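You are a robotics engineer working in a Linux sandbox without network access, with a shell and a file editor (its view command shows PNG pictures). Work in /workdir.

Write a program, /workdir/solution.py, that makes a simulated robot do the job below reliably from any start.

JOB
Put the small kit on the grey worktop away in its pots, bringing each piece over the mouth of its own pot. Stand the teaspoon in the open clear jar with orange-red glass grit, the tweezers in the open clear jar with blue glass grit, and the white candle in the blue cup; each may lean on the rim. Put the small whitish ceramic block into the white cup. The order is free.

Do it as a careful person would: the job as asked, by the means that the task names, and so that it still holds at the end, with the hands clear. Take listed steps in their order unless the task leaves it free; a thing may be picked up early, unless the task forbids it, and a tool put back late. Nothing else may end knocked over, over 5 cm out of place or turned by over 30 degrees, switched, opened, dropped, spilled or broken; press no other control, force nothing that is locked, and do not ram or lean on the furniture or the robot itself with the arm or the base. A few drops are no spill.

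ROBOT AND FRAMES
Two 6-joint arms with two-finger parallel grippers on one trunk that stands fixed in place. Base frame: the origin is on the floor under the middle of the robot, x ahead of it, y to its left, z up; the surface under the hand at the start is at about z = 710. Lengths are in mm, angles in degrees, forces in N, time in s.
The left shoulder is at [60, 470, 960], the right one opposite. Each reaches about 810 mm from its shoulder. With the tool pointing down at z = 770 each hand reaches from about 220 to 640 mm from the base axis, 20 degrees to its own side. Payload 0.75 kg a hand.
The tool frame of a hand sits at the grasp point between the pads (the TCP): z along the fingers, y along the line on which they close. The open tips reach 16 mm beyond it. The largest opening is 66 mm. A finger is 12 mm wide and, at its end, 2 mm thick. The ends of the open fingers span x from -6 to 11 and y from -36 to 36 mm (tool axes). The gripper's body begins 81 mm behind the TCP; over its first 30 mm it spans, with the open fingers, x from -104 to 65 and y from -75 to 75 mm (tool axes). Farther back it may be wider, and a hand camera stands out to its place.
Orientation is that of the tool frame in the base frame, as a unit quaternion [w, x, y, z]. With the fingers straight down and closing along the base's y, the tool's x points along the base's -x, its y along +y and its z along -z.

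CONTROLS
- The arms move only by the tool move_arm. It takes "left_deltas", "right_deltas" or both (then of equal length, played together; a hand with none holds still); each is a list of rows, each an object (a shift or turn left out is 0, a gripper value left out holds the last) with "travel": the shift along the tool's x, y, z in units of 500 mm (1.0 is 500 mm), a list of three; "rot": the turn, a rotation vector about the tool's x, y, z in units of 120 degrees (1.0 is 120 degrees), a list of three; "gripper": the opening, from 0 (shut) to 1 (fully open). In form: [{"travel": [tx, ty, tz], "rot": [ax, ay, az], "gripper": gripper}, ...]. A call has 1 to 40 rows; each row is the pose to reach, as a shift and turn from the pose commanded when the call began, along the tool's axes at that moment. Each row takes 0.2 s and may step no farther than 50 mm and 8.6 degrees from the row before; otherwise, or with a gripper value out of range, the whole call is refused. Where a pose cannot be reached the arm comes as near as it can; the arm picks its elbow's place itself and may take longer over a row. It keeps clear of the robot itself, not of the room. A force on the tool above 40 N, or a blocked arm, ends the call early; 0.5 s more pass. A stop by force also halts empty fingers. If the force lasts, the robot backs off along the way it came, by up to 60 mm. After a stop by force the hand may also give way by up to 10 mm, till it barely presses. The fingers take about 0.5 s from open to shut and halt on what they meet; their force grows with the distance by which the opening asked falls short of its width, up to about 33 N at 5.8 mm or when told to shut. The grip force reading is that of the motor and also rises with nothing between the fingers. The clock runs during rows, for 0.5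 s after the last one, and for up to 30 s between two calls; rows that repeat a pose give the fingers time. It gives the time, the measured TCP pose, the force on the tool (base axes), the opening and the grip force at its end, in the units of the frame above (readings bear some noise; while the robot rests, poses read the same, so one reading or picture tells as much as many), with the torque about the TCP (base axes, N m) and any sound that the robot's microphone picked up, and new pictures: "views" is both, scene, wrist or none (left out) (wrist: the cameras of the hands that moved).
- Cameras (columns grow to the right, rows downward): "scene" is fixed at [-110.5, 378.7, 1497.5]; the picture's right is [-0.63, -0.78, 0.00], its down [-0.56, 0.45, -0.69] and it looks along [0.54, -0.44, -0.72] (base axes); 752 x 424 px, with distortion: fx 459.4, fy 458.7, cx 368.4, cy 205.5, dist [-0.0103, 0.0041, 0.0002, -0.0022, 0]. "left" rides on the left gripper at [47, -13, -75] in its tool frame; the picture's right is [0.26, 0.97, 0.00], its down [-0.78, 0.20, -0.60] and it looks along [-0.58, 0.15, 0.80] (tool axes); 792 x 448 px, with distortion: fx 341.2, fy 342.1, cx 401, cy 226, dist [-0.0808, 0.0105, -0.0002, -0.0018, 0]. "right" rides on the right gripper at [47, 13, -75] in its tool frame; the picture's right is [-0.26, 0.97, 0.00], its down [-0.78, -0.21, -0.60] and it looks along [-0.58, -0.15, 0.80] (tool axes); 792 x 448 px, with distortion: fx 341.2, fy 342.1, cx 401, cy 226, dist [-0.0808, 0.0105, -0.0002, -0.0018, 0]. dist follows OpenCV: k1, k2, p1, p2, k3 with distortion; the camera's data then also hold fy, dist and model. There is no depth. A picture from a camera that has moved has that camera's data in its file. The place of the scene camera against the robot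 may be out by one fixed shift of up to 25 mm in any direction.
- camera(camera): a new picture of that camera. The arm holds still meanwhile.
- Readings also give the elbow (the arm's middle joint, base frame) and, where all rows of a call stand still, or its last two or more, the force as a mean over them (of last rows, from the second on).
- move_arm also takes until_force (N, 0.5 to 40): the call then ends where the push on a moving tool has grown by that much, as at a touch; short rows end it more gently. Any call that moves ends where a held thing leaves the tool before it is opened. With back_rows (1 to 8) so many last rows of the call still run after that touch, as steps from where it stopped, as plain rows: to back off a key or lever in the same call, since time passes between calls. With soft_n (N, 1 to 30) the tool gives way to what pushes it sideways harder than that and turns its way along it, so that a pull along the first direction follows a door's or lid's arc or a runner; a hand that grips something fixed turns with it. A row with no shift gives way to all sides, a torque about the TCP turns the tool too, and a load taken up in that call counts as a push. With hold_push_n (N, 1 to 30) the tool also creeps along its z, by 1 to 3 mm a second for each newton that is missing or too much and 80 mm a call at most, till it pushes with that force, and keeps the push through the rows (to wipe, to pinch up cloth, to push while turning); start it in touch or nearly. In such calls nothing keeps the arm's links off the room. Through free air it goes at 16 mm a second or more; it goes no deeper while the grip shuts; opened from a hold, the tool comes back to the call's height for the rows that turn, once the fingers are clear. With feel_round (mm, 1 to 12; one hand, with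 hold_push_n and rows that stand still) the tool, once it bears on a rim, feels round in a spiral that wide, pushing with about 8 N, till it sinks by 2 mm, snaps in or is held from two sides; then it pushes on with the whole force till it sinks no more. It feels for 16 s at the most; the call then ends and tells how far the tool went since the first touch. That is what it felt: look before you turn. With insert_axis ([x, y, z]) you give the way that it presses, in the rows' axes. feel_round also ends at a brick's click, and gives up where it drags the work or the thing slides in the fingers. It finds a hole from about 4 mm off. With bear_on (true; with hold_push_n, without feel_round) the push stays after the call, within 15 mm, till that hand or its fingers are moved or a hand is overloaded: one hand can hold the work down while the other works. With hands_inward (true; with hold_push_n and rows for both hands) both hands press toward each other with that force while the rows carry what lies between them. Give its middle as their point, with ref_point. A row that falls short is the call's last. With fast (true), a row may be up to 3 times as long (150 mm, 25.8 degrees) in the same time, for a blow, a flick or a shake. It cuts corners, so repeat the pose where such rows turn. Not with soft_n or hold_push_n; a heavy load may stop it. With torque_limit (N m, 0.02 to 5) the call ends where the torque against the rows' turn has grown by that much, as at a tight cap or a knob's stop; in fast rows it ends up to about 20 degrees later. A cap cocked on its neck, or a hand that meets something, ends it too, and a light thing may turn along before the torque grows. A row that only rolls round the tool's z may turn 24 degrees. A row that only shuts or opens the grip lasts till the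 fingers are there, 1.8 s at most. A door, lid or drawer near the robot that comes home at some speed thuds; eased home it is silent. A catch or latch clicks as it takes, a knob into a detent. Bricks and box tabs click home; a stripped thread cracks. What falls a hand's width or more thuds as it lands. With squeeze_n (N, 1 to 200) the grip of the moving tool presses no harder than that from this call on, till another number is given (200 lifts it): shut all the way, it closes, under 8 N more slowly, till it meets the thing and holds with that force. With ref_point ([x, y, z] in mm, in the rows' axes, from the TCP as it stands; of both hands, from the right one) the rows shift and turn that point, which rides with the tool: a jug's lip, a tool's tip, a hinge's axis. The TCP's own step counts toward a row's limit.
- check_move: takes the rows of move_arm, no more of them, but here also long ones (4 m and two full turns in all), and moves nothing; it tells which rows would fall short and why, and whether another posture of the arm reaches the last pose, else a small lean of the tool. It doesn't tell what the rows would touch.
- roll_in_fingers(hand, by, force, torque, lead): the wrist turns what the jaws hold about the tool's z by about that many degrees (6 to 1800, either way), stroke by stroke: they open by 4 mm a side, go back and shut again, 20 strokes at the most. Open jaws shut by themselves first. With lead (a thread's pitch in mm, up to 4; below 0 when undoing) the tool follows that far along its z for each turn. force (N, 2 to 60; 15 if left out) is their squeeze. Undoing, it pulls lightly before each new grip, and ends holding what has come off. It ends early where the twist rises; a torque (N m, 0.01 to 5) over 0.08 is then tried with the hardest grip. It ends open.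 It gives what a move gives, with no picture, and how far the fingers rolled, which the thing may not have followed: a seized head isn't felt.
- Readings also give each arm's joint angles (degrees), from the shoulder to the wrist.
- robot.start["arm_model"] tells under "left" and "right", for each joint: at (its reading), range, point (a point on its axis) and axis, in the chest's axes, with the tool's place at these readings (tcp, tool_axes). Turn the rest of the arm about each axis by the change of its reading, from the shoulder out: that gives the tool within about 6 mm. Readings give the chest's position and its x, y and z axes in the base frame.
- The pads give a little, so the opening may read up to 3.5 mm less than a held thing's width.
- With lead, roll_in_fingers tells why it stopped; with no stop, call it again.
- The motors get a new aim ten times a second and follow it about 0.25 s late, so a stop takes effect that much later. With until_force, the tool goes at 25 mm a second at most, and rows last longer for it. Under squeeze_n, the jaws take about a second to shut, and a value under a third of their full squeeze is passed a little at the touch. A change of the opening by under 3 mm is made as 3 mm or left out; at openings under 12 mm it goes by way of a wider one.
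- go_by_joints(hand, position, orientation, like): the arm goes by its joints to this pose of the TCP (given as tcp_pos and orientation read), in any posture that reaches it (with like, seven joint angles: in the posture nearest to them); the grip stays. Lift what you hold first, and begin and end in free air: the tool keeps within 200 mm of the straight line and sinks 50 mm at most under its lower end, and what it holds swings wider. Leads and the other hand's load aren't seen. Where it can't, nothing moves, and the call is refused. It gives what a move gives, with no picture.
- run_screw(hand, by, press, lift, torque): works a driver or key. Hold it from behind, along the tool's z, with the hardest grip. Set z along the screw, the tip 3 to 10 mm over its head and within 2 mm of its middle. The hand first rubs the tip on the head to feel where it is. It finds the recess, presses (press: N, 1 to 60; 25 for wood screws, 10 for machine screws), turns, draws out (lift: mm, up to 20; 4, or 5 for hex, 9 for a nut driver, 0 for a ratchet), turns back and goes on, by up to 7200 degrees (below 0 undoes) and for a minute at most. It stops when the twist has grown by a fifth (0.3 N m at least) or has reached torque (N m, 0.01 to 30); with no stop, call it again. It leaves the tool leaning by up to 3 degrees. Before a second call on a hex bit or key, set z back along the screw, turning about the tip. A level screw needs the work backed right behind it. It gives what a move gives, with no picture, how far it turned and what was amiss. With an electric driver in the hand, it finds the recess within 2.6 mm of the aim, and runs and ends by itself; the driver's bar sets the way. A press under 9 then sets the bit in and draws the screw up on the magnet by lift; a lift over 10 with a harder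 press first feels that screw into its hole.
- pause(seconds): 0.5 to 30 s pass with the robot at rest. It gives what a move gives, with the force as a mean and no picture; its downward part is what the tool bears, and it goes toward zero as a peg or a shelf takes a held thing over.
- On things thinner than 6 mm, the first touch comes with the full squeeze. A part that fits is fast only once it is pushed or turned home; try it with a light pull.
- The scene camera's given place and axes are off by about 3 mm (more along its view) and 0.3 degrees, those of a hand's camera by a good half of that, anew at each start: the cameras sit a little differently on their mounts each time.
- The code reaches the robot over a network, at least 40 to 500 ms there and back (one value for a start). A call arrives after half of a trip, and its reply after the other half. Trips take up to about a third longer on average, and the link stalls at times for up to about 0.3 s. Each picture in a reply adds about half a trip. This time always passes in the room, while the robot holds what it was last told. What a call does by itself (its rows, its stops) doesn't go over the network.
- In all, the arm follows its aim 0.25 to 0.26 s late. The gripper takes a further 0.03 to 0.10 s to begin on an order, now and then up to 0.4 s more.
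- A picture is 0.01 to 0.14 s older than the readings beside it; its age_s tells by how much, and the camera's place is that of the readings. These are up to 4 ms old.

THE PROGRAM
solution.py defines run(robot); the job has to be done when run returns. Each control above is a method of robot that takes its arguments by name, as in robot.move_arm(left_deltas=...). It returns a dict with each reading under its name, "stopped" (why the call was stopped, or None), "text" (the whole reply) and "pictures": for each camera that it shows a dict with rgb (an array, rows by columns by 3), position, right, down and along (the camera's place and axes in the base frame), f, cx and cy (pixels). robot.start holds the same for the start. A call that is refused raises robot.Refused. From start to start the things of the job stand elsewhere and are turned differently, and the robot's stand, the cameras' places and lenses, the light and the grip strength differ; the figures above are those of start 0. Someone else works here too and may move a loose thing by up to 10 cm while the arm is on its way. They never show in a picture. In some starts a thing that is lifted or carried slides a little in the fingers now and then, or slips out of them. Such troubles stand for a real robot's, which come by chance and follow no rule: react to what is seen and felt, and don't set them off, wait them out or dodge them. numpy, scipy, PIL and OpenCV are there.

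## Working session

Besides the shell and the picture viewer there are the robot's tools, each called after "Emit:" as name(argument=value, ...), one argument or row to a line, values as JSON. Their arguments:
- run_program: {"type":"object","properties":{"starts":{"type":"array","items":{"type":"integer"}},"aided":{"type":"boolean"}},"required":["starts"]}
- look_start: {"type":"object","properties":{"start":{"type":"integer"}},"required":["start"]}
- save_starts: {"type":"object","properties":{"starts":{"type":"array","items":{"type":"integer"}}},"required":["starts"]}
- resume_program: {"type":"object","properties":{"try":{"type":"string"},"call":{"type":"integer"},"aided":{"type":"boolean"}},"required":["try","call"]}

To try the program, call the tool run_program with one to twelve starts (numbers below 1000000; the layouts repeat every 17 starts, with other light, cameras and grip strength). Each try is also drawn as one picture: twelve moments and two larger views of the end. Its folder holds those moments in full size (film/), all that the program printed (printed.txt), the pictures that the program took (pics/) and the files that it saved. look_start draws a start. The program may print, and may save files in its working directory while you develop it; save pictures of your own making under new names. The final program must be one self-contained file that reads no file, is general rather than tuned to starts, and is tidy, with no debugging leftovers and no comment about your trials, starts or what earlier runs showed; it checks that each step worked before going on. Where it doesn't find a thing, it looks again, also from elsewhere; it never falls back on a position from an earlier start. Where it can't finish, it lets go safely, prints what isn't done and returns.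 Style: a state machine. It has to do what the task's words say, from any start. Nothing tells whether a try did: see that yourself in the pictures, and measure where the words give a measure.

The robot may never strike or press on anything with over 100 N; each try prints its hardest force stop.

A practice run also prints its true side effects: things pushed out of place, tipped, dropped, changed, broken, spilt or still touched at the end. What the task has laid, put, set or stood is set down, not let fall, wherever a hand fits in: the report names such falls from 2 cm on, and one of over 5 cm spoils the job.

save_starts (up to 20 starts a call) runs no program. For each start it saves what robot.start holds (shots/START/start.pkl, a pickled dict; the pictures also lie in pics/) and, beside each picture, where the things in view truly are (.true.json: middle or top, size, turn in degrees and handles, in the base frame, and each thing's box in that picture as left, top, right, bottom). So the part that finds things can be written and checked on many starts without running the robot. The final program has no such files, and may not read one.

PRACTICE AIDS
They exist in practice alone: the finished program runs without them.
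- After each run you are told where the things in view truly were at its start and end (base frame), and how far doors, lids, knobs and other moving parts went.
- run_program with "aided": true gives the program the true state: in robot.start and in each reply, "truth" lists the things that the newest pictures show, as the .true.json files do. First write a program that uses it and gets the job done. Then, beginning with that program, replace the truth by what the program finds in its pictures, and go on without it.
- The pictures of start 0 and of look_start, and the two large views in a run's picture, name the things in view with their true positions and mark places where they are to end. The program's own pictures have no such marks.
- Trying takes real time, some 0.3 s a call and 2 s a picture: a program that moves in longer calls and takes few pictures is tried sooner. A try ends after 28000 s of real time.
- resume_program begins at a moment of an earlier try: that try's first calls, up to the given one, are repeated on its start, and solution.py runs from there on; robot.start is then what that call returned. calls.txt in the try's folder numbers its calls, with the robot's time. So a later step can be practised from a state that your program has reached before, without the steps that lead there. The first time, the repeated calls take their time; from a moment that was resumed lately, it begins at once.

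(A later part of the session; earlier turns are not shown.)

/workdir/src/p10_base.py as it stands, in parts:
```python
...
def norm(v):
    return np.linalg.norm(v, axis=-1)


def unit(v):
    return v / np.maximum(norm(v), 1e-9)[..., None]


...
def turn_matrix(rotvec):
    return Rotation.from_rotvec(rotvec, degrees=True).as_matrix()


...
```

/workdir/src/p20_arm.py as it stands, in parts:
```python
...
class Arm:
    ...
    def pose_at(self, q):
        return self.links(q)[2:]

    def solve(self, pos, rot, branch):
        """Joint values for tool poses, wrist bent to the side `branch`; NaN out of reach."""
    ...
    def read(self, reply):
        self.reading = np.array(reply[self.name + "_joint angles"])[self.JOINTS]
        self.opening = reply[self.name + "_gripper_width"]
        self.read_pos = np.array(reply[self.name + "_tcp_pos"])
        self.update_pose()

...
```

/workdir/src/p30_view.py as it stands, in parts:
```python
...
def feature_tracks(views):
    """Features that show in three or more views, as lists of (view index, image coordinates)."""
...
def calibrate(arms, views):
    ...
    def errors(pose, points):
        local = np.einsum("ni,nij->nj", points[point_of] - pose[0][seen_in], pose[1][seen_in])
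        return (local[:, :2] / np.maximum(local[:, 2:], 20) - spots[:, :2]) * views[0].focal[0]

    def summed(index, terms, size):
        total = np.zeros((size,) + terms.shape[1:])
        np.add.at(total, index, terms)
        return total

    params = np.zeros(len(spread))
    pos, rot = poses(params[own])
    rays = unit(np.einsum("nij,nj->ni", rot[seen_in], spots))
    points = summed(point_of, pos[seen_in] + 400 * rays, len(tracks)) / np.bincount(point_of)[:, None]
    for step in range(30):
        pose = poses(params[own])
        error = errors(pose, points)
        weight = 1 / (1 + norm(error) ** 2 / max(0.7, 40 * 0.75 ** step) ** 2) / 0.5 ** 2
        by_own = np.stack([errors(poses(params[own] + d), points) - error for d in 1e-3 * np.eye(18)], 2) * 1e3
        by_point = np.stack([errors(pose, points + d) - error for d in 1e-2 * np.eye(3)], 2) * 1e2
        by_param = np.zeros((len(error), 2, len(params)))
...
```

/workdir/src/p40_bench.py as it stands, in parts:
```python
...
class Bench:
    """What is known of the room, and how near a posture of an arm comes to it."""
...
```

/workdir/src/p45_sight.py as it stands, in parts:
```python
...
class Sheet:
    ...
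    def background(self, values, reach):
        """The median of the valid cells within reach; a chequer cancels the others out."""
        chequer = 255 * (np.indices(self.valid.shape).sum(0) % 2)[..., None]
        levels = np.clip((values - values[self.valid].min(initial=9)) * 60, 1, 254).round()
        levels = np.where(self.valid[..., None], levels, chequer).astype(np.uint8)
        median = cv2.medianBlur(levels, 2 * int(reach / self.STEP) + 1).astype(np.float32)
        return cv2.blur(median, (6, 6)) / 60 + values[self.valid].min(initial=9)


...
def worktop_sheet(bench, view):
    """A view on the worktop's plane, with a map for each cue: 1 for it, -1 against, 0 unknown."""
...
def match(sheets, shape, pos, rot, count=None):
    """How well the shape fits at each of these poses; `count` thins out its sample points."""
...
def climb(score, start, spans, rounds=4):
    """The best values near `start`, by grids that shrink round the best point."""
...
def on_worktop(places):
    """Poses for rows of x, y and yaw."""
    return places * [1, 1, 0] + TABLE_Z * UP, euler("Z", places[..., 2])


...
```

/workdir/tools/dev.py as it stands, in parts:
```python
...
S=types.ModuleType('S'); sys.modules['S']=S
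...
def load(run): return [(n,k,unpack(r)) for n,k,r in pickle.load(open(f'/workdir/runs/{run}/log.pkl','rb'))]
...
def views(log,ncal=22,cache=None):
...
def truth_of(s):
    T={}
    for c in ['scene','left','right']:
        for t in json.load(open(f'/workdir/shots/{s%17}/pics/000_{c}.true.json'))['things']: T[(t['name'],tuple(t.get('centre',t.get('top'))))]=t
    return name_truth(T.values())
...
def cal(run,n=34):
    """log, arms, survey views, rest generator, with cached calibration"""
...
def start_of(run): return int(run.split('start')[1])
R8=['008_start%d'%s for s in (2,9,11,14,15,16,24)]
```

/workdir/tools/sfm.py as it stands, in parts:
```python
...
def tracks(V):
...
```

```bash
cd /workdir && cat tools/dev.py tools/findtest.py tools/plantest.py; ls runs runs/008_start2 | head -50
```

```text
import sys,glob,pickle,json,types,numpy as np,cv2
np.set_printoptions(suppress=True,linewidth=200,precision=1)
S=types.ModuleType('S'); sys.modules['S']=S
S.note=lambda *a:None; S.EXTRA={}
exec(compile(''.join(open(p).read() for p in sorted(glob.glob('/workdir/src/p*.py'))),'sol','exec'),S.__dict__)
def unpack(r):
    r=dict(r); r['pictures']={c:dict(p,rgb=cv2.imdecode(p['rgb'],1)) for c,p in r.get('pictures',{}).items()}; return r
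def load(run): return [(n,k,unpack(r)) for n,k,r in pickle.load(open(f'/workdir/runs/{run}/log.pkl','rb'))]
class Rob: pass
def views(log,ncal=22,cache=None):
    rob=Rob(); rob.start=log[0][2]; arms=[S.Arm(rob,h) for h in('left','right')]
    def gen():
        for i,(n,k,r) in enumerate(log):
            for a in arms:
                if a.name+'_joint angles' in r: a.read(r)
            for a in arms:
                if a.name in r['pictures']:
                    v=S.View(a,r['pictures'][a.name]); v.i=i; v.truth=r.get('truth'); v.reply=r; yield v
    return arms,gen()
def survey(run,ncal=22):
    log=load(run); arms,g=views(log); V=[v for _,v in zip(range(ncal),g)]
    pts=S.calibrate(arms,V); return log,arms,V,pts,g
def truth_of(s):
    T={}
    for c in ['scene','left','right']:
        for t in json.load(open(f'/workdir/shots/{s%17}/pics/000_{c}.true.json'))['things']: T[(t['name'],tuple(t.get('centre',t.get('top'))))]=t
    return name_truth(T.values())
def name_truth(L):
    o={}
    for t in L:
        n=t['name']; c=np.array(t.get('centre',t.get('top')))
        k={'teaspoon':'teaspoon','tweezers':'tweezers','spare candle':'candle','tall kiln post':'block','jar use orange':'orange jar','jar use blue':'blue jar','cup':'blue cup'}.get(n)
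        if k: o[k]=dict(t,c=c)
    for t in L:
        if t['name']=='mixing cup':
            c=np.array(t['centre'])
            if 'blue cup' in o: o['blue cup' if np.linalg.norm(o['blue cup']['c'][:2]-c[:2])<20 else 'white cup']=dict(t,c=c)
            else: o['blue cup' if c[1]>100 else 'white cup']=dict(t,c=c)
    return o
def mosaic(ims,n,path='/workdir/view/a.png',f=1.0):
    ims=[cv2.resize(i,None,fx=f,fy=f,interpolation=cv2.INTER_AREA if f<1 else cv2.INTER_CUBIC) if f!=1 else i for i in ims]
    ims=[np.dstack([i]*3) if i.ndim==2 else i for i in ims]
    H=max(i.shape[0] for i in ims);W=max(i.shape[1] for i in ims)
    ims=[np.pad(i,((0,H-i.shape[0]),(0,W-i.shape[1]),(0,0))) for i in ims]
    while len(ims)%n: ims.append(np.zeros_like(ims[0]))
    cv2.imwrite(path,np.vstack([np.hstack(ims[i:i+n]) for i in range(0,len(ims),n)])[...,::-1])
def poly(im,v,P,col=(0,255,0),closed=True): cv2.polylines(im,[(v.project(np.array(P,float))*16).round().astype(np.int32)],closed,col,1,cv2.LINE_AA,4)
def overlay(v,T):
    im=v.rgb.copy(); im[v.free==0]=im[v.free==0]//2+np.array([40,0,0],np.uint8)
    for k,t in T.items():
        b=np.r_[t['c'][:2],710.]
        if ((b-v.pos)@v.rot)[2]<60: continue
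        if 'cup' in k: poly(im,v,S.ring(b+[0,0,56],37))
        elif 'jar' in k: poly(im,v,S.ring(b+[0,0,114],29)); poly(im,v,S.ring(b,33))
        elif k=='block': poly(im,v,b+[0,0,50]+S.heading(t['yaw']+45+np.arange(4)*90.)*18.4)
        else:
            d=S.heading(t['yaw']+(90 if k=='candle' else 0))*max(t['size'])/2; poly(im,v,[t['c']-d,t['c']+d],closed=False)
    return im
import os
def cal(run,n=34):
    """log, arms, survey views, rest generator, with cached calibration"""
    log=load(run); arms,g=views(log); V=[v for _,v in zip(range(n),g)]
    f=f'/workdir/runs/{run}/cal.pkl'
    if os.path.exists(f):
        z,P,pts=pickle.load(open(f,'rb'))
        for a,(zz,m) in zip(arms,z): a.zero,a.mount=zz,m; a.update_pose()
        for v,(p,r) in zip(V,P): v.pos,v.rot=p,r; v.mask_fingers()
    else:
        pts=S.calibrate(arms,V); pickle.dump(([(a.zero,a.mount) for a in arms],[(v.pos,v.rot) for v in V],pts),open(f,'wb'))
    return log,arms,V,pts,g
def start_of(run): return int(run.split('start')[1])
R8=['008_start%d'%s for s in (2,9,11,14,15,16,24)]
import sys,time; sys.path.insert(0,'/workdir/tools')
from dev import *
SH={'orange jar':(S.grit_shape('orange'),0),'blue jar':(S.grit_shape('blue'),0),'blue cup':(S.cup_shape('teal'),0),'white cup':(S.cup_shape('pale'),0),
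    'candle':(S.CANDLE,360),'block':(S.BLOCK,90),'tweezers':(S.TWEEZERS,360),'teaspoon':(S.SPOON,360)}
for run in (sys.argv[1:] or R8):
    log,arms,V,pts,g=cal(run); T=truth_of(start_of(run)); b=S.Bench(arms,[]); b.shelf_x=T['candle']['c'][0]+297; b.edge_x=b.shelf_x-375
    t0=time.time(); sh=[S.worktop_sheet(b,v) for v in V[22:]]; print(run,round(time.time()-t0,1))
    for n,(shape,turn) in SH.items():
        t0=time.time(); F=S.search(sh,shape,turn); F.sort(key=lambda f:-f[1]*min(1,f[2]/1.5)); p,q,seen=F[0]; t=T[n]
        e=p[:2]-t['c'][:2]; ey=S.wrap(p[2]-t['yaw']-(90 if n=='candle' else 0),turn) if turn else 0
        print(f'  {n:10} err {e} {ey:5.1f} q {q:.2f} seen {seen:.1f} others',[(round(f[1],2),round(f[2],1),int(S.norm(f[0][:2]-p[:2]))) for f in F[1:]].__repr__().replace('np.float64','').replace('np.float32',''),round(time.time()-t0,1))
        pos,rot=S.on_worktop(p)
        sol=[np.r_[S.ring(pos,34),S.ring(pos+114*S.UP,33)]] if 'jar' in n else shape.solids(pos,rot)
        for s in sh: s.hide(sol,4)
import sys; sys.path.insert(0,'/workdir/tools')
from dev import *
import time
def setup(s):
    rob=Rob(); rob.start=pickle.load(open(f'/workdir/shots/{s}/start.pkl','rb')); arms=[S.Arm(rob,h) for h in('left','right')]
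    T=truth_of(s); pieces,pots=S.make_things()
    for t in pieces+pots:
        if t.name in T:
            t.pos=np.r_[T[t.name]['c'][:2],710.]; t.yaw=T[t.name]['yaw']+(90 if t.name=='candle' else 0)
        else: t.pos=np.array({12:[530,200,710.],13:[498,106,710.]}[s])
    b=S.Bench(arms,pieces+pots); b.shelf_x=T['candle']['c'][0]+297; b.edge_x=b.shelf_x-375
    return b,pieces,pots

if __name__=='__main__':
  for s in range(17):
    b,pieces,pots=setup(s); out=[]; t0=time.time()
    for p in pieces:
        if p.pos is None or p.pot.pos is None: continue
        pl=S.plan_pick(b,p)
        o=p.name[:4]+(f" {pl.arm.name[0]}{pl.grip[:5].astype(int)} {pl.merit:.0f}" if pl.arm else ' NONE')
        if pl.merit<10:
            sh=S.plan_shift(b,p); o+=f" SHIFT {sh.arm.name[0]}{sh.grip[:5].astype(int)} {sh.merit:.0f}"
            if sh.merit>-99:
                sh.arm.pos=p.pos+[0,0,100]
                la,m,y=S.plan_lay(b,sh.arm,p,sh.grip); p.pos,p.yaw=m,y; pl=S.plan_pick(b,p); o+=f" ->{m[:2].astype(int)} {y:.0f} lay {la.merit:.0f} then {pl.merit:.0f}"
        out.append(' '.join(o.split()))
        p.pos=None; p.pot.content=p
    print(s,' | '.join(out),round(time.time()-t0,1))
runs:
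002_start0
003_start0
003_start1
003_start3
004_start7
005_start0
006_start0
007_start0
008_start11
008_start14
008_start15
008_start16
008_start2
008_start24
008_start9

runs/008_start2:
cal.pkl
calls.txt
extra.pkl
film
film.png
log.pkl
notes.txt
pics
printed.txt
solution.py
```

View /workdir/start0/pics/000_scene.png

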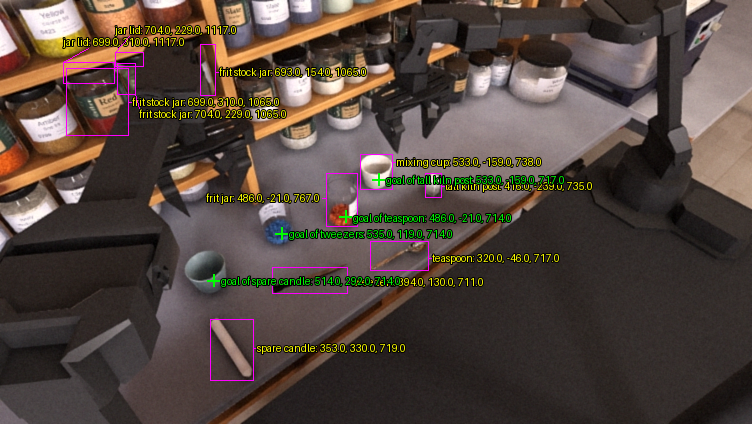

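```bash
cd /workdir && python3 - <<'E'
p='src/p45_sight.py'; s=open(p).read()
s=s.replace("return cv2.blur(median, (6, 6)) / 60 + values[self.valid].min(initial=9)","return cv2.blur(median, (6, 6)).reshape(values.shape) / 60 + values[self.valid].min(initial=9)")
open(p,'w').write(s)
E
time python3 tools/findtest.py
```

```text
008_start2 0.7
  orange jar err [-4.2 -2.8]   0.0 q 0.86 seen 6.5 others [((0.41), (7.0), 15), ((0.36), (6.6), 16), ((0.15), (5.7), 22)] 0.2
  blue jar   err [-4.3 -2. ]   0.0 q 0.93 seen 6.3 others [((0.36), (6.3), 15), ((0.14), (5.8), 30), ((0.0), (0.1), 127)] 0.2
  blue cup   err [-6.8 -2.1]   0.0 q 0.89 seen 7.6 others [((0.46), (7.3), 15), ((0.43), (7.2), 14), ((0.36), (6.6), 15)] 0.3
  white cup  err [-6.9 -2.3]   0.0 q 0.88 seen 8.0 others [((0.55), (7.9), 17), ((0.42), (7.9), 11), ((0.3), (7.7), 32)] 0.3
  candle     err [-3.5 -1.4]   0.0 q 0.92 seen 6.3 others [((0.9), (6.4), 2), ((0.8), (5.7), 9), ((0.44), (6.4), 471)] 2.7
  block      err [-4.2 -2.7]   8.5 q 0.68 seen 6.9 others [((0.37), (7.3), 92), ((0.2), (8.1), 385), ((0.17), (8.6), 410)] 1.1
  tweezers   err [-4.  -0.8]   0.4 q 0.88 seen 8.5 others [((0.6), (8.6), 20), ((0.58), (8.6), 14), ((0.44), (8.9), 14)] 3.1
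  teaspoon   err [-5.  -2.5]   1.5 q 0.78 seen 8.0 others [((0.59), (7.9), 15), ((0.42), (8.1), 1), ((0.36), (7.0), 26)] 3.0
008_start9 0.6
  orange jar err [10.1 -0.3]   0.0 q 0.63 seen 7.9 others [((0.23), (7.6), 22), ((0.23), (7.7), 22), ((0.18), (7.4), 26)] 0.2
  blue jar   err [11.3 -1.9]   0.0 q 0.68 seen 7.3 others [((0.26), (6.7), 18), ((0.0), (0.1), 151), ((0.0), (0.1), 163)] 0.2
  blue cup   err [ 7.4 -3.8]   0.0 q 0.91 seen 7.2 others [((0.57), (7.2), 13), ((0.49), (7.2), 14), ((0.43), (7.1), 17)] 0.3
  white cup  err [10.8 -1.6]   0.0 q 0.78 seen 7.6 others [((0.49), (7.7), 14), ((0.39), (7.2), 14), ((0.37), (8.3), 18)] 0.3
  candle     err [12.1 -2.3]   0.0 q 0.93 seen 5.1 others [((0.88), (5.2), 1), ((0.73), (4.9), 13), ((0.36), (5.5), 410)] 2.6
  block      err [11.4 -8.7]  16.7 q 0.54 seen 5.8 others [((0.34), (4.9), 269), ((0.2), (5.5), 549), ((0.15), (5.7), 326)] 1.1
  tweezers   err [ 9.7 -1.7]   0.4 q 0.81 seen 6.3 others [((0.55), (6.5), 19), ((0.44), (6.0), 266), ((0.37), (6.0), 8)] 3.1
  teaspoon   err [12.3 -2.2]   0.8 q 0.85 seen 5.7 others [((0.66), (5.8), 17), ((0.4), (5.8), 0), ((0.33), (5.7), 17)] 3.1
008_start11 0.6
  orange jar err [ 2.6 -6.1]   0.0 q 0.90 seen 8.2 others [((0.42), (8.0), 15), ((0.36), (7.8), 14), ((0.32), (8.7), 20)] 0.2
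  blue jar   err [ 3.4 -5.4]   0.0 q 0.73 seen 4.5 others [((0.32), (4.1), 16), ((0.17), (3.1), 28), ((-0.0), (0.2), 112)] 0.2
  blue cup   err [ 4.2 -6.5]   0.0 q 0.88 seen 6.8 others [((0.6), (7.0), 11), ((0.53), (6.6), 11), ((0.33), (6.7), 17)] 0.3
  white cup  err [-1.2 -6.2]   0.0 q 0.95 seen 5.9 others [((0.46), (6.3), 20), ((0.41), (5.3), 17), ((0.4), (5.0), 15)] 0.3
  candle     err [ 8.  -3.9]  -0.5 q 0.94 seen 5.5 others [((0.92), (5.6), 1), ((0.43), (7.3), 272), ((0.41), (7.2), 266)] 2.6
  block      err [-1.2 -4.4]  -6.5 q 0.70 seen 5.0 others [((0.38), (7.3), 339), ((0.31), (7.7), 327), ((0.17), (7.5), 253)] 1.1
  tweezers   err [ 7.7 -6.3]  -0.6 q 0.90 seen 5.0 others [((0.47), (4.7), 10), ((0.36), (7.3), 355), ((0.32), (7.7), 391)] 3.0
  teaspoon   err [ 4.3 -2.4]  -0.0 q 0.81 seen 7.4 others [((0.52), (7.2), 17), ((0.4), (7.4), 2), ((0.34), (7.3), 17)] 3.0
008_start14 0.6
  orange jar err [7.6 2. ]   0.0 q 0.63 seen 6.7 others [((0.23), (6.8), 24), ((0.22), (6.8), 19), ((0.13), (6.1), 24)] 0.2
  blue jar   err [5.6 2.8]   0.0 q 0.79 seen 7.2 others [((0.48), (7.1), 11), ((0.39), (6.9), 15), ((0.0), (0.1), 195)] 0.2
  blue cup   err [1.4 3.2]   0.0 q 0.88 seen 6.7 others [((0.54), (6.6), 16), ((0.53), (6.7), 11), ((0.42), (6.7), 15)] 0.3
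  white cup  err [4.7 2.1]   0.0 q 0.86 seen 6.5 others [((0.46), (6.7), 13), ((0.44), (6.1), 17), ((0.21), (6.1), 33)] 0.3
  candle     err [3.8 1.6]   0.5 q 0.96 seen 5.0 others [((0.89), (5.0), 2), ((0.8), (4.1), 24), ((0.79), (4.6), 13)] 2.5
  block      err [7.  1.3]  -5.7 q 0.65 seen 5.4 others [((0.42), (6.0), 226), ((0.17), (4.9), 142), ((0.0), (1.0), 111)] 1.1
  tweezers   err [37.8  1.3] -177.6 q 0.89 seen 3.4 others [((0.86), (4.3), 31), ((0.59), (4.0), 14), ((0.46), (5.6), 362)] 3.0
  teaspoon   err [6.2 3.5]   1.2 q 0.84 seen 5.7 others [((0.62), (5.5), 16), ((0.43), (5.6), 3), ((0.37), (5.4), 6)] 3.0
008_start15 0.6
  orange jar err [0.  6.3]   0.0 q 0.66 seen 5.7 others [((0.33), (5.8), 15), ((0.18), (5.4), 23), ((0.16), (5.1), 24)] 0.2
  blue jar   err [-3.8  5.7]   0.0 q 0.72 seen 5.2 others [((0.32), (5.0), 17), ((0.31), (4.6), 19), ((-0.0), (0.2), 294)] 0.2
  blue cup   err [-8.6  7.1]   0.0 q 0.88 seen 7.7 others [((0.65), (7.5), 10), ((0.5), (7.8), 15), ((0.39), (7.5), 15)] 0.3
  white cup  err [-1.8  6.4]   0.0 q 0.87 seen 5.0 others [((0.48), (5.1), 17), ((0.45), (4.9), 17), ((0.37), (5.1), 17)] 0.3
  candle     err [-3.4  5.8] -179.3 q 0.94 seen 4.3 others [((0.89), (4.3), 6), ((0.87), (3.7), 18), ((0.85), (3.9), 15)] 2.5
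  block      err [3.6 3. ]  -2.1 q 0.68 seen 3.0 others [((0.34), (6.6), 299), ((0.29), (6.2), 309), ((-0.0), (0.5), 514)] 1.1
  tweezers   err [-4.2  4.8]   1.3 q 0.78 seen 4.1 others [((0.76), (3.2), 18), ((0.49), (4.2), 24), ((0.36), (6.0), 282)] 3.0
  teaspoon   err [-1.7  5.3]   1.2 q 0.86 seen 6.0 others [((0.58), (5.9), 18), ((0.54), (6.0), 17), ((0.44), (5.9), 3)] 2.9
008_start16 0.6
  orange jar err [-2.8 -2.7]   0.0 q 0.82 seen 6.8 others [((0.51), (7.3), 13), ((0.39), (7.0), 19), ((0.37), (6.8), 13)] 0.2
  blue jar   err [-2.7 -2.4]   0.0 q 0.66 seen 8.6 others [((0.31), (8.3), 15), ((0.15), (7.9), 26), ((0.0), (0.1), 164)] 0.2
  blue cup   err [-5.7 -5.1]   0.0 q 0.89 seen 5.0 others [((0.45), (5.3), 20), ((0.4), (5.0), 19), ((0.06), (5.0), 45)] 0.3
  white cup  err [-6.6 -1. ]   0.0 q 0.81 seen 7.1 others [((0.56), (7.3), 15), ((0.36), (7.4), 16), ((0.33), (7.2), 23)] 0.3
  candle     err [-0.4 -1.9]  -0.4 q 0.95 seen 3.6 others [((0.93), (3.7), 1), ((0.41), (6.4), 282), ((0.39), (6.3), 279)] 2.5
  block      err [-5.7 -6.4]   9.3 q 0.64 seen 8.6 others [((0.56), (9.0), 11), ((0.35), (6.2), 134), ((0.19), (5.8), 222)] 1.1
  tweezers   err [-1.1 -2.7]   0.9 q 0.82 seen 5.8 others [((0.66), (5.9), 13), ((0.45), (5.6), 7), ((0.42), (4.1), 28)] 2.9
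  teaspoon   err [-1.9 -2.3]   0.2 q 0.83 seen 6.3 others [((0.65), (6.4), 13), ((0.39), (6.4), 2), ((0.32), (6.4), 20)] 3.1
008_start24 0.6
  orange jar err [-0.8 -0.8]   0.0 q 0.71 seen 7.7 others [((0.39), (7.3), 12), ((0.33), (7.7), 19), ((0.22), (7.6), 21)] 0.2
  blue jar   err [-0.9  0.2]   0.0 q 0.82 seen 7.9 others [((0.4), (8.0), 13), ((0.33), (8.0), 21), ((0.0), (0.1), 131)] 0.2
  blue cup   err [-3.9 -2.2]   0.0 q 0.91 seen 6.8 others [((0.55), (6.8), 11), ((0.46), (6.9), 17), ((0.4), (7.0), 21)] 0.3
  white cup  err [-4.3 -2. ]   0.0 q 0.78 seen 6.8 others [((0.41), (6.5), 17), ((0.35), (6.4), 16), ((0.28), (6.6), 26)] 0.3
  candle     err [-1.1 -0.4]  -0.1 q 0.95 seen 4.3 others [((0.93), (4.5), 1), ((0.83), (3.5), 18), ((0.81), (4.8), 16)] 2.5
  block      err [-3.  -0.9]  -8.4 q 0.60 seen 5.8 others [((0.34), (3.8), 140), ((0.24), (3.3), 101), ((0.1), (3.3), 161)] 1.1
  tweezers   err [-2.5 -1.3]   0.8 q 0.86 seen 5.9 others [((0.58), (6.0), 21), ((0.44), (5.6), 10), ((0.41), (5.4), 5)] 3.0
  teaspoon   err [-2.8  0.3]  -0.5 q 0.83 seen 4.7 others [((0.56), (4.3), 16), ((0.48), (4.8), 1), ((0.39), (4.4), 18)] 3.0
real	1m21.314s
user	1m18.990s
sys	0m5.202s
```

```bash
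cd /workdir && cat > tools/caltest.py <<'E'
import sys,time; sys.path.insert(0,'/workdir/tools')
from dev import *
SH={'candle':S.CANDLE,'tweezers':S.TWEEZERS,'teaspoon':S.SPOON}
def evaluate(run,arms,V):
    T=truth_of(start_of(run)); b=S.Bench(arms,[]); b.shelf_x=T['candle']['c'][0]+297; b.edge_x=b.shelf_x-385
    sh=[S.worktop_sheet(b,v) for v in V[22:]]; out=[]
    for n,shape in SH.items():
        t=T[n]; p0=np.r_[t['c'][:2],t['yaw']+(90 if n=='candle' else 0),0]
        def sc(P):
            pos,rot=S.on_worktop(P[:,:3]); return S.match(sh,shape,pos+P[:,3:]*S.UP,rot,120)
        p=S.climb(sc,p0,(12,8,0,12),5); out.append((p-p0)[[0,1,3]])
    return np.array(out)
if __name__=='__main__':
  for run in (sys.argv[1:] or R8):
    log,arms,V,pts,g=cal(run)
    print(run,len(pts),[a.zero for a in arms],[a.mount for a in arms]); print('   ',*evaluate(run,arms,V))
E
time python3 tools/caltest.py
```

```text
008_start2 347 [array([-0.5, -0.1,  0.2,  2. ,  0.7, -3.7]), array([-0.6, -0. ,  0. ,  1. ,  1.6,  0.5])] [array([-0. ,  0. ,  0. ,  1.1,  0.5, -5. ]), array([ 0.1,  0.1,  0.1,  0.8,  0.1, -2.9])]
    [-3.1 -2.4  2.3] [-4.  -0.8  0.4] [-4.8 -2.   0.1]
008_start9 409 [array([ 0.2,  0.3, -0.1, -0.6, -3.6, -1.6]), array([-0.3, -0. ,  0.1,  0.9, -3.4, -0.8])] [array([ 0. ,  0.1,  0.1,  0.5,  0.7, -4.1]), array([ 0. , -0. ,  0. , -2.9,  0.6, -2. ])]
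    [11.9 -2.3  0.8] [10.2 -1.4 -0.9] [12.1 -2.1  0.6]
008_start11 387 [array([ 1.3,  0.4, -0.4, -1.4, -2.4,  0.9]), array([-0.3, -0.2,  0.4, -1.3,  0.3,  1.1])] [array([-0.1,  0. , -0. ,  1.5, -1. ,  0.3]), array([-0.2,  0.1,  0.1,  0.5,  0.5, -1.6])]
    [ 8.1 -4.4  0.7] [ 7.7 -6.2  0.8] [ 4.1 -2.9 -0.2]
008_start14 369 [array([ 0.3,  0.4, -0.4, -2.4, -0.6,  0.6]), array([-0.1,  0.2, -0.6,  1.1, -1.1,  1.3])] [array([-0.1,  0. ,  0. , -0.9,  1.6,  4.4]), array([ 0.1,  0. ,  0. ,  0.4,  1.2, -1.5])]
    [ 4.6  2.1 -1.2] [ 5.6  3.8 -0.5] [6.9 2.6 0.7]
008_start15 356 [array([-0.1, -0. ,  0.1, -2.3,  2. , -0.3]), array([ 1.2,  0.2, -0.2, -1.2, -1.1, -0.2])] [array([-0.2,  0.2,  0.1,  1.4,  0.9,  8.7]), array([-0.1,  0. , -0. ,  1.3, -0.8,  0.8])]
    [-6.   5.8  0.1] [-2.9  6.1 -2.2] [-2.2  5.4  0.5]
008_start16 360 [array([-0.4, -0.4,  0.4,  2.8, -0.4, -2.4]), array([-1.3, -0.4,  0.6,  2.9,  1.6,  2.3])] [array([-0. ,  0.1,  0. ,  1.5,  1.1, -1.8]), array([ 0. , -0.1, -0. , -0.6,  1.4, -1.5])]
    [ 0.1 -2.5  2.1] [-2.9 -2.6  1.8] [-2.1 -2.3 -0.4]
008_start24 281 [array([ 1.1, -0. , -0.2, -3. ,  0.6,  3.4]), array([-0.6, -0.2, -0.5,  1.4,  2.4, -1.2])] [array([-0.1, -0.1, -0.1, -0.3, -0.8,  2.4]), array([0.1, 0. , 0. , 0.3, 1.3, 1.2])]
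    [-0.9 -0.5  0. ] [-2.2 -0.8  0.2] [-3.1 -0.1  2.1]
real	0m11.724s
user	0m11.416s
sys	0m0.612s
```

```bash
cd /workdir && cat > tools/bamodel.py <<'E'
import sys,time,os; sys.path.insert(0,'/workdir/tools')
from dev import *
from caltest import evaluate
from S import norm,unit,turn_matrix,heading
def tracks_of(run,V):
    f=f'/workdir/runs/{run}/tracks.pkl'
    if not os.path.exists(f): pickle.dump(S.feature_tracks(V),open(f,'wb'))
    return pickle.load(open(f,'rb'))
def ba(arms,views,tracks,model,spread_arm,spread_view=(0.1,0.5),steps=25):
    K=len(spread_arm)
    seen_in = np.array([i for track in tracks for i, _ in track])
    point_of = np.array([k for k, track in enumerate(tracks) for _ in track])
    spots = np.array([spot for track in tracks for _, spot in track])
    count=len(views)
    spread=np.concatenate([np.tile(spread_arm,2),np.tile([spread_view[0]]*3+[spread_view[1]]*3,count)])
    own=np.array([np.r_[K*arms.index(v.arm)+np.arange(K),2*K+6*i+np.arange(6)] for i,v in enumerate(views)])
    RD=np.array([v.reading for v in views]); TP=np.array([v.tool_pos for v in views]); TR=np.array([v.tool_rot for v in views]); AI=np.array([arms.index(v.arm) for v in views])
    def poses(values):
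        pos=np.zeros((count,3)); rot=np.zeros((count,3,3))
        for k,a in enumerate(arms):
            m=AI==k; pos[m],rot[m]=model(a,RD[m],values[m,:K])
        mount=values[:,6:12]+values[:,K:]
        return pos+np.einsum('nij,nj->ni',rot,TP+np.einsum('nij,nj->ni',TR,mount[:,3:])), rot@TR@turn_matrix(mount[:,:3])
    def errors(pose, points):
        local = np.einsum("ni,nij->nj", points[point_of] - pose[0][seen_in], pose[1][seen_in])
        return (local[:, :2] / np.maximum(local[:, 2:], 20) - spots[:, :2]) * views[0].focal[0]
    def summed(index, terms, size):
        total = np.zeros((size,) + terms.shape[1:]); np.add.at(total, index, terms); return total
    params = np.zeros(len(spread))
    pos, rot = poses(params[own])
    rays = unit(np.einsum("nij,nj->ni", rot[seen_in], spots))
    points = summed(point_of, pos[seen_in] + 400 * rays, len(tracks)) / np.bincount(point_of)[:, None]
    for step in range(steps):
        pose = poses(params[own]); error = errors(pose, points)
        weight = 1 / (1 + norm(error) ** 2 / max(0.7, 40 * 0.7 ** step) ** 2) / 0.5 ** 2
        by_own = np.stack([errors(poses(params[own] + d), points) - error for d in 1e-3 * np.eye(K+6)], 2) * 1e3
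        by_point = np.stack([errors(pose, points + d) - error for d in 1e-2 * np.eye(3)], 2) * 1e2
        by_param = np.zeros((len(error), 2, len(params)))
        np.put_along_axis(by_param, own[seen_in][:, None, :].repeat(2, 1), by_own, 2)
        weighted = by_param * weight[:, None, None]
        point_t = np.swapaxes(by_point, 1, 2) * weight[:, None, None]
        point_inverse = np.linalg.inv(summed(point_of, point_t @ by_point, len(tracks)) + 1e-4 * np.eye(3))
        point_pull = summed(point_of, point_t @ error[:, :, None], len(tracks))
        link = summed(point_of, point_t @ by_param, len(tracks))
        flat_link = link.reshape(-1, len(params)).T
        normal = (weighted.reshape(-1, len(params)).T @ by_param.reshape(-1, len(params)) - flat_link @ (point_inverse @ link).reshape(-1, len(params)) + np.diag(spread ** -2.))
        pull = (weighted.reshape(-1, len(params)).T @ error.ravel() + params / spread ** 2 - flat_link @ (point_inverse @ point_pull).ravel())
        change = -np.linalg.solve(normal, pull); params += change
        points -= np.clip(point_inverse @ (point_pull + link @ change[:, None]), -60, 60)[:, :, 0]
    pose=poses(params[own]); e=norm(errors(pose,points))
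    for v,p,r in zip(views,*pose): v.pos,v.rot=p,r
    z=(params/spread)**2
    cost=(np.log1p(np.minimum(e,5)**2/.49)*.49/.25).sum()
    sd=np.sqrt(np.diag(np.linalg.inv(normal)))
    return params[:2*K].reshape(2,K),sd[:2*K].reshape(2,K),(cost,z[:2*K].sum(),z[2*K:].sum()),params[2*K:].reshape(-1,6)
BASE=[1,1,1,2.5,2.5,2.5]+[.2]*3+[1.5,1.5,3.5]
def mA(a,q,p): return a.pose_at(q+p[:,:6])
def mB(a,q,p): return a.pose_at(q+p[:,:6]*[1,1,1,0,0,0])[0],a.pose_at(q+p[:,:6])[1]
def mC(a,q,p):
    pos,rot=a.pose_at(q+p[:,:6]); return pos+p[:,12:15],rot
def mD(a,q,p):
    pos,rot=a.pose_at(q+p[:,:6]); pb=a.pose_at(q+p[:,:6]*[1,1,1,0,0,0])[0]; return pos+(pb-pos)*p[:,12:13],rot
M={'A':(mA,BASE),'B':(mB,BASE),'C':(mC,BASE+[8,8,8]),'D':(mD,BASE+[1])}
if __name__=='__main__':
  for run in sys.argv[2:]:
    log,arms,V,pts,g=cal(run); tr=tracks_of(run,V); print(run)
    for m in sys.argv[1]:
        p,sd,c,pv=ba(arms,V,tr,*M[m]); print(' ',m,np.array(c),round(sum(c)),*evaluate(run,arms,V)); print('     ',p[0].round(2)); print('     ',p[1].round(2))
E
time python3 tools/bamodel.py ABCD 008_start9 008_start11 008_start15
```

```text
008_start9
  A [4197.1   10.5   22.4] 4230 [11.8 -1.5  0.1] [10.2 -1.2 -1.3] [12.1 -1.9  0.7]
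      [ 0.2  0.2  0.  -0.6 -3.6 -1.6  0.   0.1  0.1  0.7  0.6 -3.8]
      [-0.3 -0.   0.1  0.9 -3.4 -0.8  0.  -0.   0.  -2.7  0.6 -2. ]
  B [5431.9   45.3  633.2] 6110 [16.5  2.2 -9.9] [ 16.    0.7 -10.5] [ 18.5  -2.8 -11. ]
      [-0.4  1.9 -1.8 -1.  -4.1 -1.9  0.2  0.4  0.4 -3.4  0.7  0.3]
      [-0.8  1.8 -1.5  0.9 -4.4 -1.3  0.2 -0.4 -0.3  3.1  0.1 -0.1]
  C [4240.5   10.7   21. ] 4272 [10.3 -1.8  0.7] [ 9.  -1.4 -0.8] [11.3 -2.4  0.1]
      [ 0.2  0.4 -0.1 -0.6 -3.6 -1.6  0.   0.1  0.1  0.5  0.4 -3.6 -1.8 -0.1  1.8]
      [-0.2 -0.1  0.1  0.9 -3.4 -0.8  0.  -0.   0.  -2.7  0.8 -2.2 -0.2 -1.2 -0.5]
  D [4192.6   10.1   22.4] 4225 [12.  -1.1 -1. ] [10.2 -1.2 -1.3] [12.1 -2.   0.1]
      [ 0.2  0.2  0.  -0.6 -3.6 -1.6  0.   0.1  0.1  0.6  0.6 -3.8  0. ]
      [-0.3  0.   0.1  0.9 -3.5 -0.8  0.  -0.1 -0.  -2.5  0.6 -2.   0. ]
008_start11
  A [3052.3    7.3   28. ] 3088 [ 7.4 -3.7  0.8] [ 6.7 -5.2  0.7] [ 4.  -2.2  0. ]
      [ 1.2  0.2 -0.3 -1.4 -2.4  0.9 -0.1  0.  -0.   1.7 -0.5  0.1]
      [-0.2 -0.1  0.3 -1.3  0.3  1.1 -0.2  0.1  0.1  0.6  0.3 -1.7]
  B [3384.4   13.6  193.9] 3592 [ 7.  -3.8  1.5] [ 6.6 -5.3  1. ] [ 4.3 -0.3 -2.7]
      [ 1.1  0.7 -1.  -1.9 -2.7  0.8  0.2  0.1  0.1  0.7  0.8  3.2]
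      [-0.3 -0.2  0.4 -1.5  0.4  1.  -0.2  0.2  0.2 -2.1  1.  -0.9]
  C [3041.9    7.1   26.5] 3075 [ 4.4 -1.8  2.6] [ 4.  -2.2  2. ] [ 3.3  0.6 -0.8]
      [ 0.9  0.3 -0.3 -1.4 -2.4  0.9 -0.1  0.  -0.   1.7 -0.6  0.2 -3.9  0.2  1.8]
      [ 0.1 -0.3  0.4 -1.3  0.3  1.  -0.2  0.1  0.1  0.5  0.4 -1.9  2.1  0.8 -0.8]
  D [3059.2    7.2   28.1] 3095 [ 7.4 -3.7  0.8] [ 6.7 -5.2  0.7] [ 4.  -2.2  0. ]
      [ 1.2  0.2 -0.3 -1.4 -2.4  0.9 -0.1  0.  -0.   1.7 -0.5  0.2  0. ]
      [-0.2 -0.1  0.3 -1.4  0.3  1.  -0.2  0.1  0.1  0.5  0.3 -1.7  0.1]
008_start15
  A [2459.    14.1   19.2] 2492 [-6.   5.6  0.4] [-2.8  6.  -1.5] [-2.1  5.1  0.9]
      [-0.1  0.   0.1 -2.4  2.  -0.3 -0.2  0.2  0.1  1.4  0.9  8.7]
      [ 1.1  0.1 -0.1 -1.2 -1.  -0.2 -0.1  0.  -0.   1.1 -0.7  0.7]
  B [2759.7   52.5  398.8] 3211 [-11.8   4.7   6.7] [-8.9  5.4  4.3] [-6.4  5.8  7. ]
      [-0.1 -0.4  0.8 -2.8  2.3  0.1 -0.3 -0.2 -0.3  9.1  0.9  7.1]
      [ 1.4  0.2 -0.5 -1.3 -1.1 -0.2 -0.1  0.  -0.   0.8 -0.1  0.5]
  C [2463.8   13.5   16.8] 2494 [-3.5  5.1  1. ] [-2.9  4.7  0. ] [-2.3  4.7  1.8]
      [ 0.1 -0.1  0.2 -2.4  2.  -0.3 -0.2  0.2  0.1  1.5  1.   8.5  1.6 -1.   0.5]
      [ 0.8  0.1 -0.1 -1.2 -1.  -0.3 -0.1  0.  -0.   1.  -0.6  0.7 -3.   2.1  0.3]
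  D [2452.4   14.1   18.9] 2485 [-6.   5.7  0.3] [-2.9  6.  -1.5] [-2.   5.1  0.5]
      [-0.1  0.   0.1 -2.4  2.  -0.3 -0.2  0.2  0.1  1.4  0.9  8.7 -0. ]
      [ 1.1  0.1 -0.1 -1.2 -1.  -0.2 -0.1  0.  -0.   1.1 -0.7  0.6 -0.1]
real	0m46.320s
user	1m3.640s
sys	0m1.659s
```

```bash
cd /workdir && python3 - <<'E'
p='tools/bamodel.py'; s=open(p).read()
s=s.replace("M={'A'","""def mE(a,q,p):
    pos,rot=a.pose_at(q+p[:,:6]); return pos-(a.pose_at(a.q0+p[:,:6])[0]-a.pose_at(a.q0)[0]),rot
def mF(a,q,p):
    pos,rot=mE(a,q,p); return pos+p[:,12:15],rot
M={'E':(mE,BASE),'F':(mF,BASE+[3,3,1.5]),'A'""")
s=s.replace("tr=tracks_of(run,V); print(run)","tr=tracks_of(run,V); print(run); arms[0].q0=V[0].reading; arms[1].q0=V[1].reading")
s=s.replace("; print('     ',p[0].round(2)); print('     ',p[1].round(2))","; print('     ',p[0,[0,1,2,3,4,5]],p[0,12:],p[1,:6],p[1,12:])")
open(p,'w').write(s)
E
export OMP_NUM_THREADS=1; (python3 tools/bamodel.py CEF 008_start9 008_start11 008_start15 > /tmp/a.txt & python3 tools/bamodel.py CEF 008_start2 008_start14 008_start16 008_start24 >/tmp/b.txt; wait); cat /tmp/a.txt /tmp/b.txt
```

```text
008_start9
  C [4240.5   10.7   21. ] 4272 [10.3 -1.8  0.7] [ 9.  -1.4 -0.8] [11.3 -2.4  0.1]
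      [ 0.2  0.4 -0.1 -0.6 -3.6 -1.6] [-1.8 -0.   1.8] [-0.2 -0.1  0.1  0.9 -3.4 -0.8] [-0.2 -1.2 -0.5]
  E [4291.6   13.3  162.3] 4467 [-0.3  1.2 -4.7] [ 1.7 -0.6 -7. ] [ 6.3 -5.1 -5.1]
      [-0.9  1.3 -1.4 -0.9 -3.4 -2. ] [] [ 0.7 -0.5 -0.1  0.9 -3.3 -0.8] []
  F [4185.6   20.3   20.4] 4226 [-0.5 -3.4 -0.1] [-0.3 -3.2 -0.6] [ 4.6 -5.5 -0.7]
      [-0.6  0.4 -0.2 -0.7 -3.6 -1.7] [-0.3 -6.5 -0.3] [ 0.5 -0.1  0.1  0.9 -3.4 -0.8] [0.1 6.5 0.4]
008_start11
  C [3041.9    7.1   26.5] 3075 [ 4.4 -1.8  2.6] [ 4.  -2.2  2. ] [ 3.3  0.6 -0.8]
      [ 0.9  0.3 -0.3 -1.4 -2.4  0.9] [-3.9  0.2  1.8] [ 0.1 -0.3  0.4 -1.3  0.3  1. ] [ 2.1  0.8 -0.8]
  E [3060.1    6.5   27.9] 3094 [-0.2  2.8  1.7] [-1.   2.9  1.2] [-0.5  3.9 -0.2]
      [ 0.6  0.5 -0.5 -1.4 -2.4  0.9] [] [ 0.4 -0.4  0.4 -1.3  0.3  1.1] []
  F [3049.3    6.9   25.9] 3082 [-1.2  2.5  2. ] [-1.3  2.8  1.2] [-0.6  4.2  0.1]
      [ 0.6  0.4 -0.3 -1.4 -2.4  0.9] [-0.5 -0.6  0.6] [ 0.4 -0.4  0.4 -1.3  0.3  1. ] [ 0.3  0.7 -0.6]
008_start15
  C [2463.8   13.5   16.8] 2494 [-3.5  5.1  1. ] [-2.9  4.7  0. ] [-2.3  4.7  1.8]
      [ 0.1 -0.1  0.2 -2.4  2.  -0.3] [ 1.7 -1.   0.5] [ 0.8  0.  -0.1 -1.2 -1.  -0.3] [-3.   2.1  0.3]
  E [2461.5   13.5   22.8] 2498 [-1.9 -4.7  3. ] [-1.4 -4.6  1.3] [-0.7 -3.2  3. ]
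      [ 0.1 -0.3  0.5 -2.3  2.  -0.2] [] [ 0.9  0.1 -0.  -1.2 -1.1 -0.3] []
  F [2465.    13.6   17. ] 2496 [-1.  -3.4  1.5] [-0.8 -3.3 -0.1] [-0.8 -3.9  2.2]
      [ 0.2 -0.1  0.3 -2.4  2.  -0.3] [0.8 1.3 0.1] [ 0.7  0.  -0.1 -1.2 -1.  -0.3] [-1.  -1.2 -0.1]
008_start2
  C [2499.     8.4   20.5] 2528 [-4.4 -1.8  2. ] [-4.9 -0.7  0.5] [-5.7 -1.7  0.1]
      [-0.5 -0.1  0.2  2.   0.7 -3.7] [-0.5  0.4  0.6] [-0.5 -0.1  0.   1.   1.6  0.5] [-0.6 -0.4 -0. ]
  E [2554.4    9.7   46.8] 2611 [ 0.2 -2.   3.9] [-1.5  0.6  2.8] [-2.5  1.2  2.6]
      [-0.3 -0.2  0.5  2.1  0.6 -3.6] [] [-0.7  0.1  0.1  1.1  1.5  0.5] []
  F [2521.3   10.4   20.7] 2552 [1.  0.5 1.2] [-0.3  1.2  0.1] [-1.4  0.5 -0.3]
      [-0.4 -0.1  0.2  2.   0.7 -3.6] [-0.4  2.9  0.1] [-0.6 -0.   0.1  1.   1.6  0.5] [ 0.3 -2.9 -0.1]
008_start14
  C [2829.3    6.1   18.6] 2854 [ 3.7  2.1 -1. ] [ 5.2  3.9 -0.5] [6.7 3.  1. ]
      [ 0.3  0.2 -0.3 -2.4 -0.6  0.6] [-1.2 -0.5 -0.8] [-0.   0.2 -0.5  1.1 -1.1  1.3] [0.5 0.6 1.1]
  E [2860.1    9.2   42.2] 2911 [-2.7 -0.6 -4.3] [ 1.1  2.5 -3.1] [ 6.2 -2.  -2.9]
      [-0.5  0.6 -0.8 -2.5 -0.5  0.4] [] [ 0.7 -0.1 -0.6  1.1 -1.1  1.3] []
  F [2830.1    9.6   18.7] 2858 [-2.3 -2.4 -2.4] [ 0.3  0.3 -1.4] [ 4.3 -1.9  0.3]
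      [-0.2  0.3 -0.4 -2.4 -0.6  0.6] [ 0.7 -2.5 -1.3] [ 0.4  0.1 -0.5  1.1 -1.1  1.3] [-0.8  2.6  1.3]
008_start16
  C [2960.1    8.8   24.2] 2993 [-1.   0.8 -0.4] [-4.4 -0.2 -0.1] [-3.4 -0.5 -1.5]
      [-0.4  0.1 -0.1  2.8 -0.4 -2.4] [-3.7  4.4  1.2] [-0.9 -0.3  0.5  2.9  1.6  2.4] [ 1.4 -3.2  0.4]
  E [2969.5   10.8   38.6] 3019 [3.1 3.8 1.3] [-0.8  3.9  0.5] [-0.3  4.2 -0.7]
      [-0.  -0.3  0.4  2.9 -0.5 -2.3] [] [-1.3 -0.   0.5  2.9  1.5  2.4] []
  F [2958.8    9.9   24.3] 2993 [ 3.3  7.  -2.2] [-0.6  5.8 -1.7] [ 0.5  5.2 -3.1]
      [-0.3  0.  -0.1  2.8 -0.4 -2.4] [-0.5  2.8  0.3] [-1.  -0.3  0.5  2.9  1.6  2.4] [ 0.2 -2.6 -0.3]
008_start24
  C [1787.1    8.7   20. ] 1816 [-4.   2.1  1. ] [-5.   2.1  1.3] [-2.8  2.7  2.2]
      [ 0.6 -0.1 -0.1 -3.   0.6  3.4] [-3.9  0.   0.6] [-0.1 -0.3 -0.4  1.3  2.3 -1.2] [2.7 1.1 0.3]
  E [1817.8    7.9   32.3] 1858 [-4.7 -2.4 -0.4] [-5.1 -1.8  0.1] [-0.5  4.2 -1.5]
      [ 0.1  0.2  0.1 -2.9  0.6  3.5] [] [ 0.1  0.1 -0.6  1.3  2.3 -1.3] []
  F [1771.5   14.3   19.8] 1806 [-2.1  0.4 -2. ] [-2.7  1.  -2.3] [ 0.7  1.5 -0.7]
      [ 0.4 -0.1 -0.1 -3.   0.6  3.4] [ 0.7  4.8 -1.1] [ 0.1 -0.4 -0.4  1.3  2.3 -1.2] [-0.9 -4.6  1.1]
```

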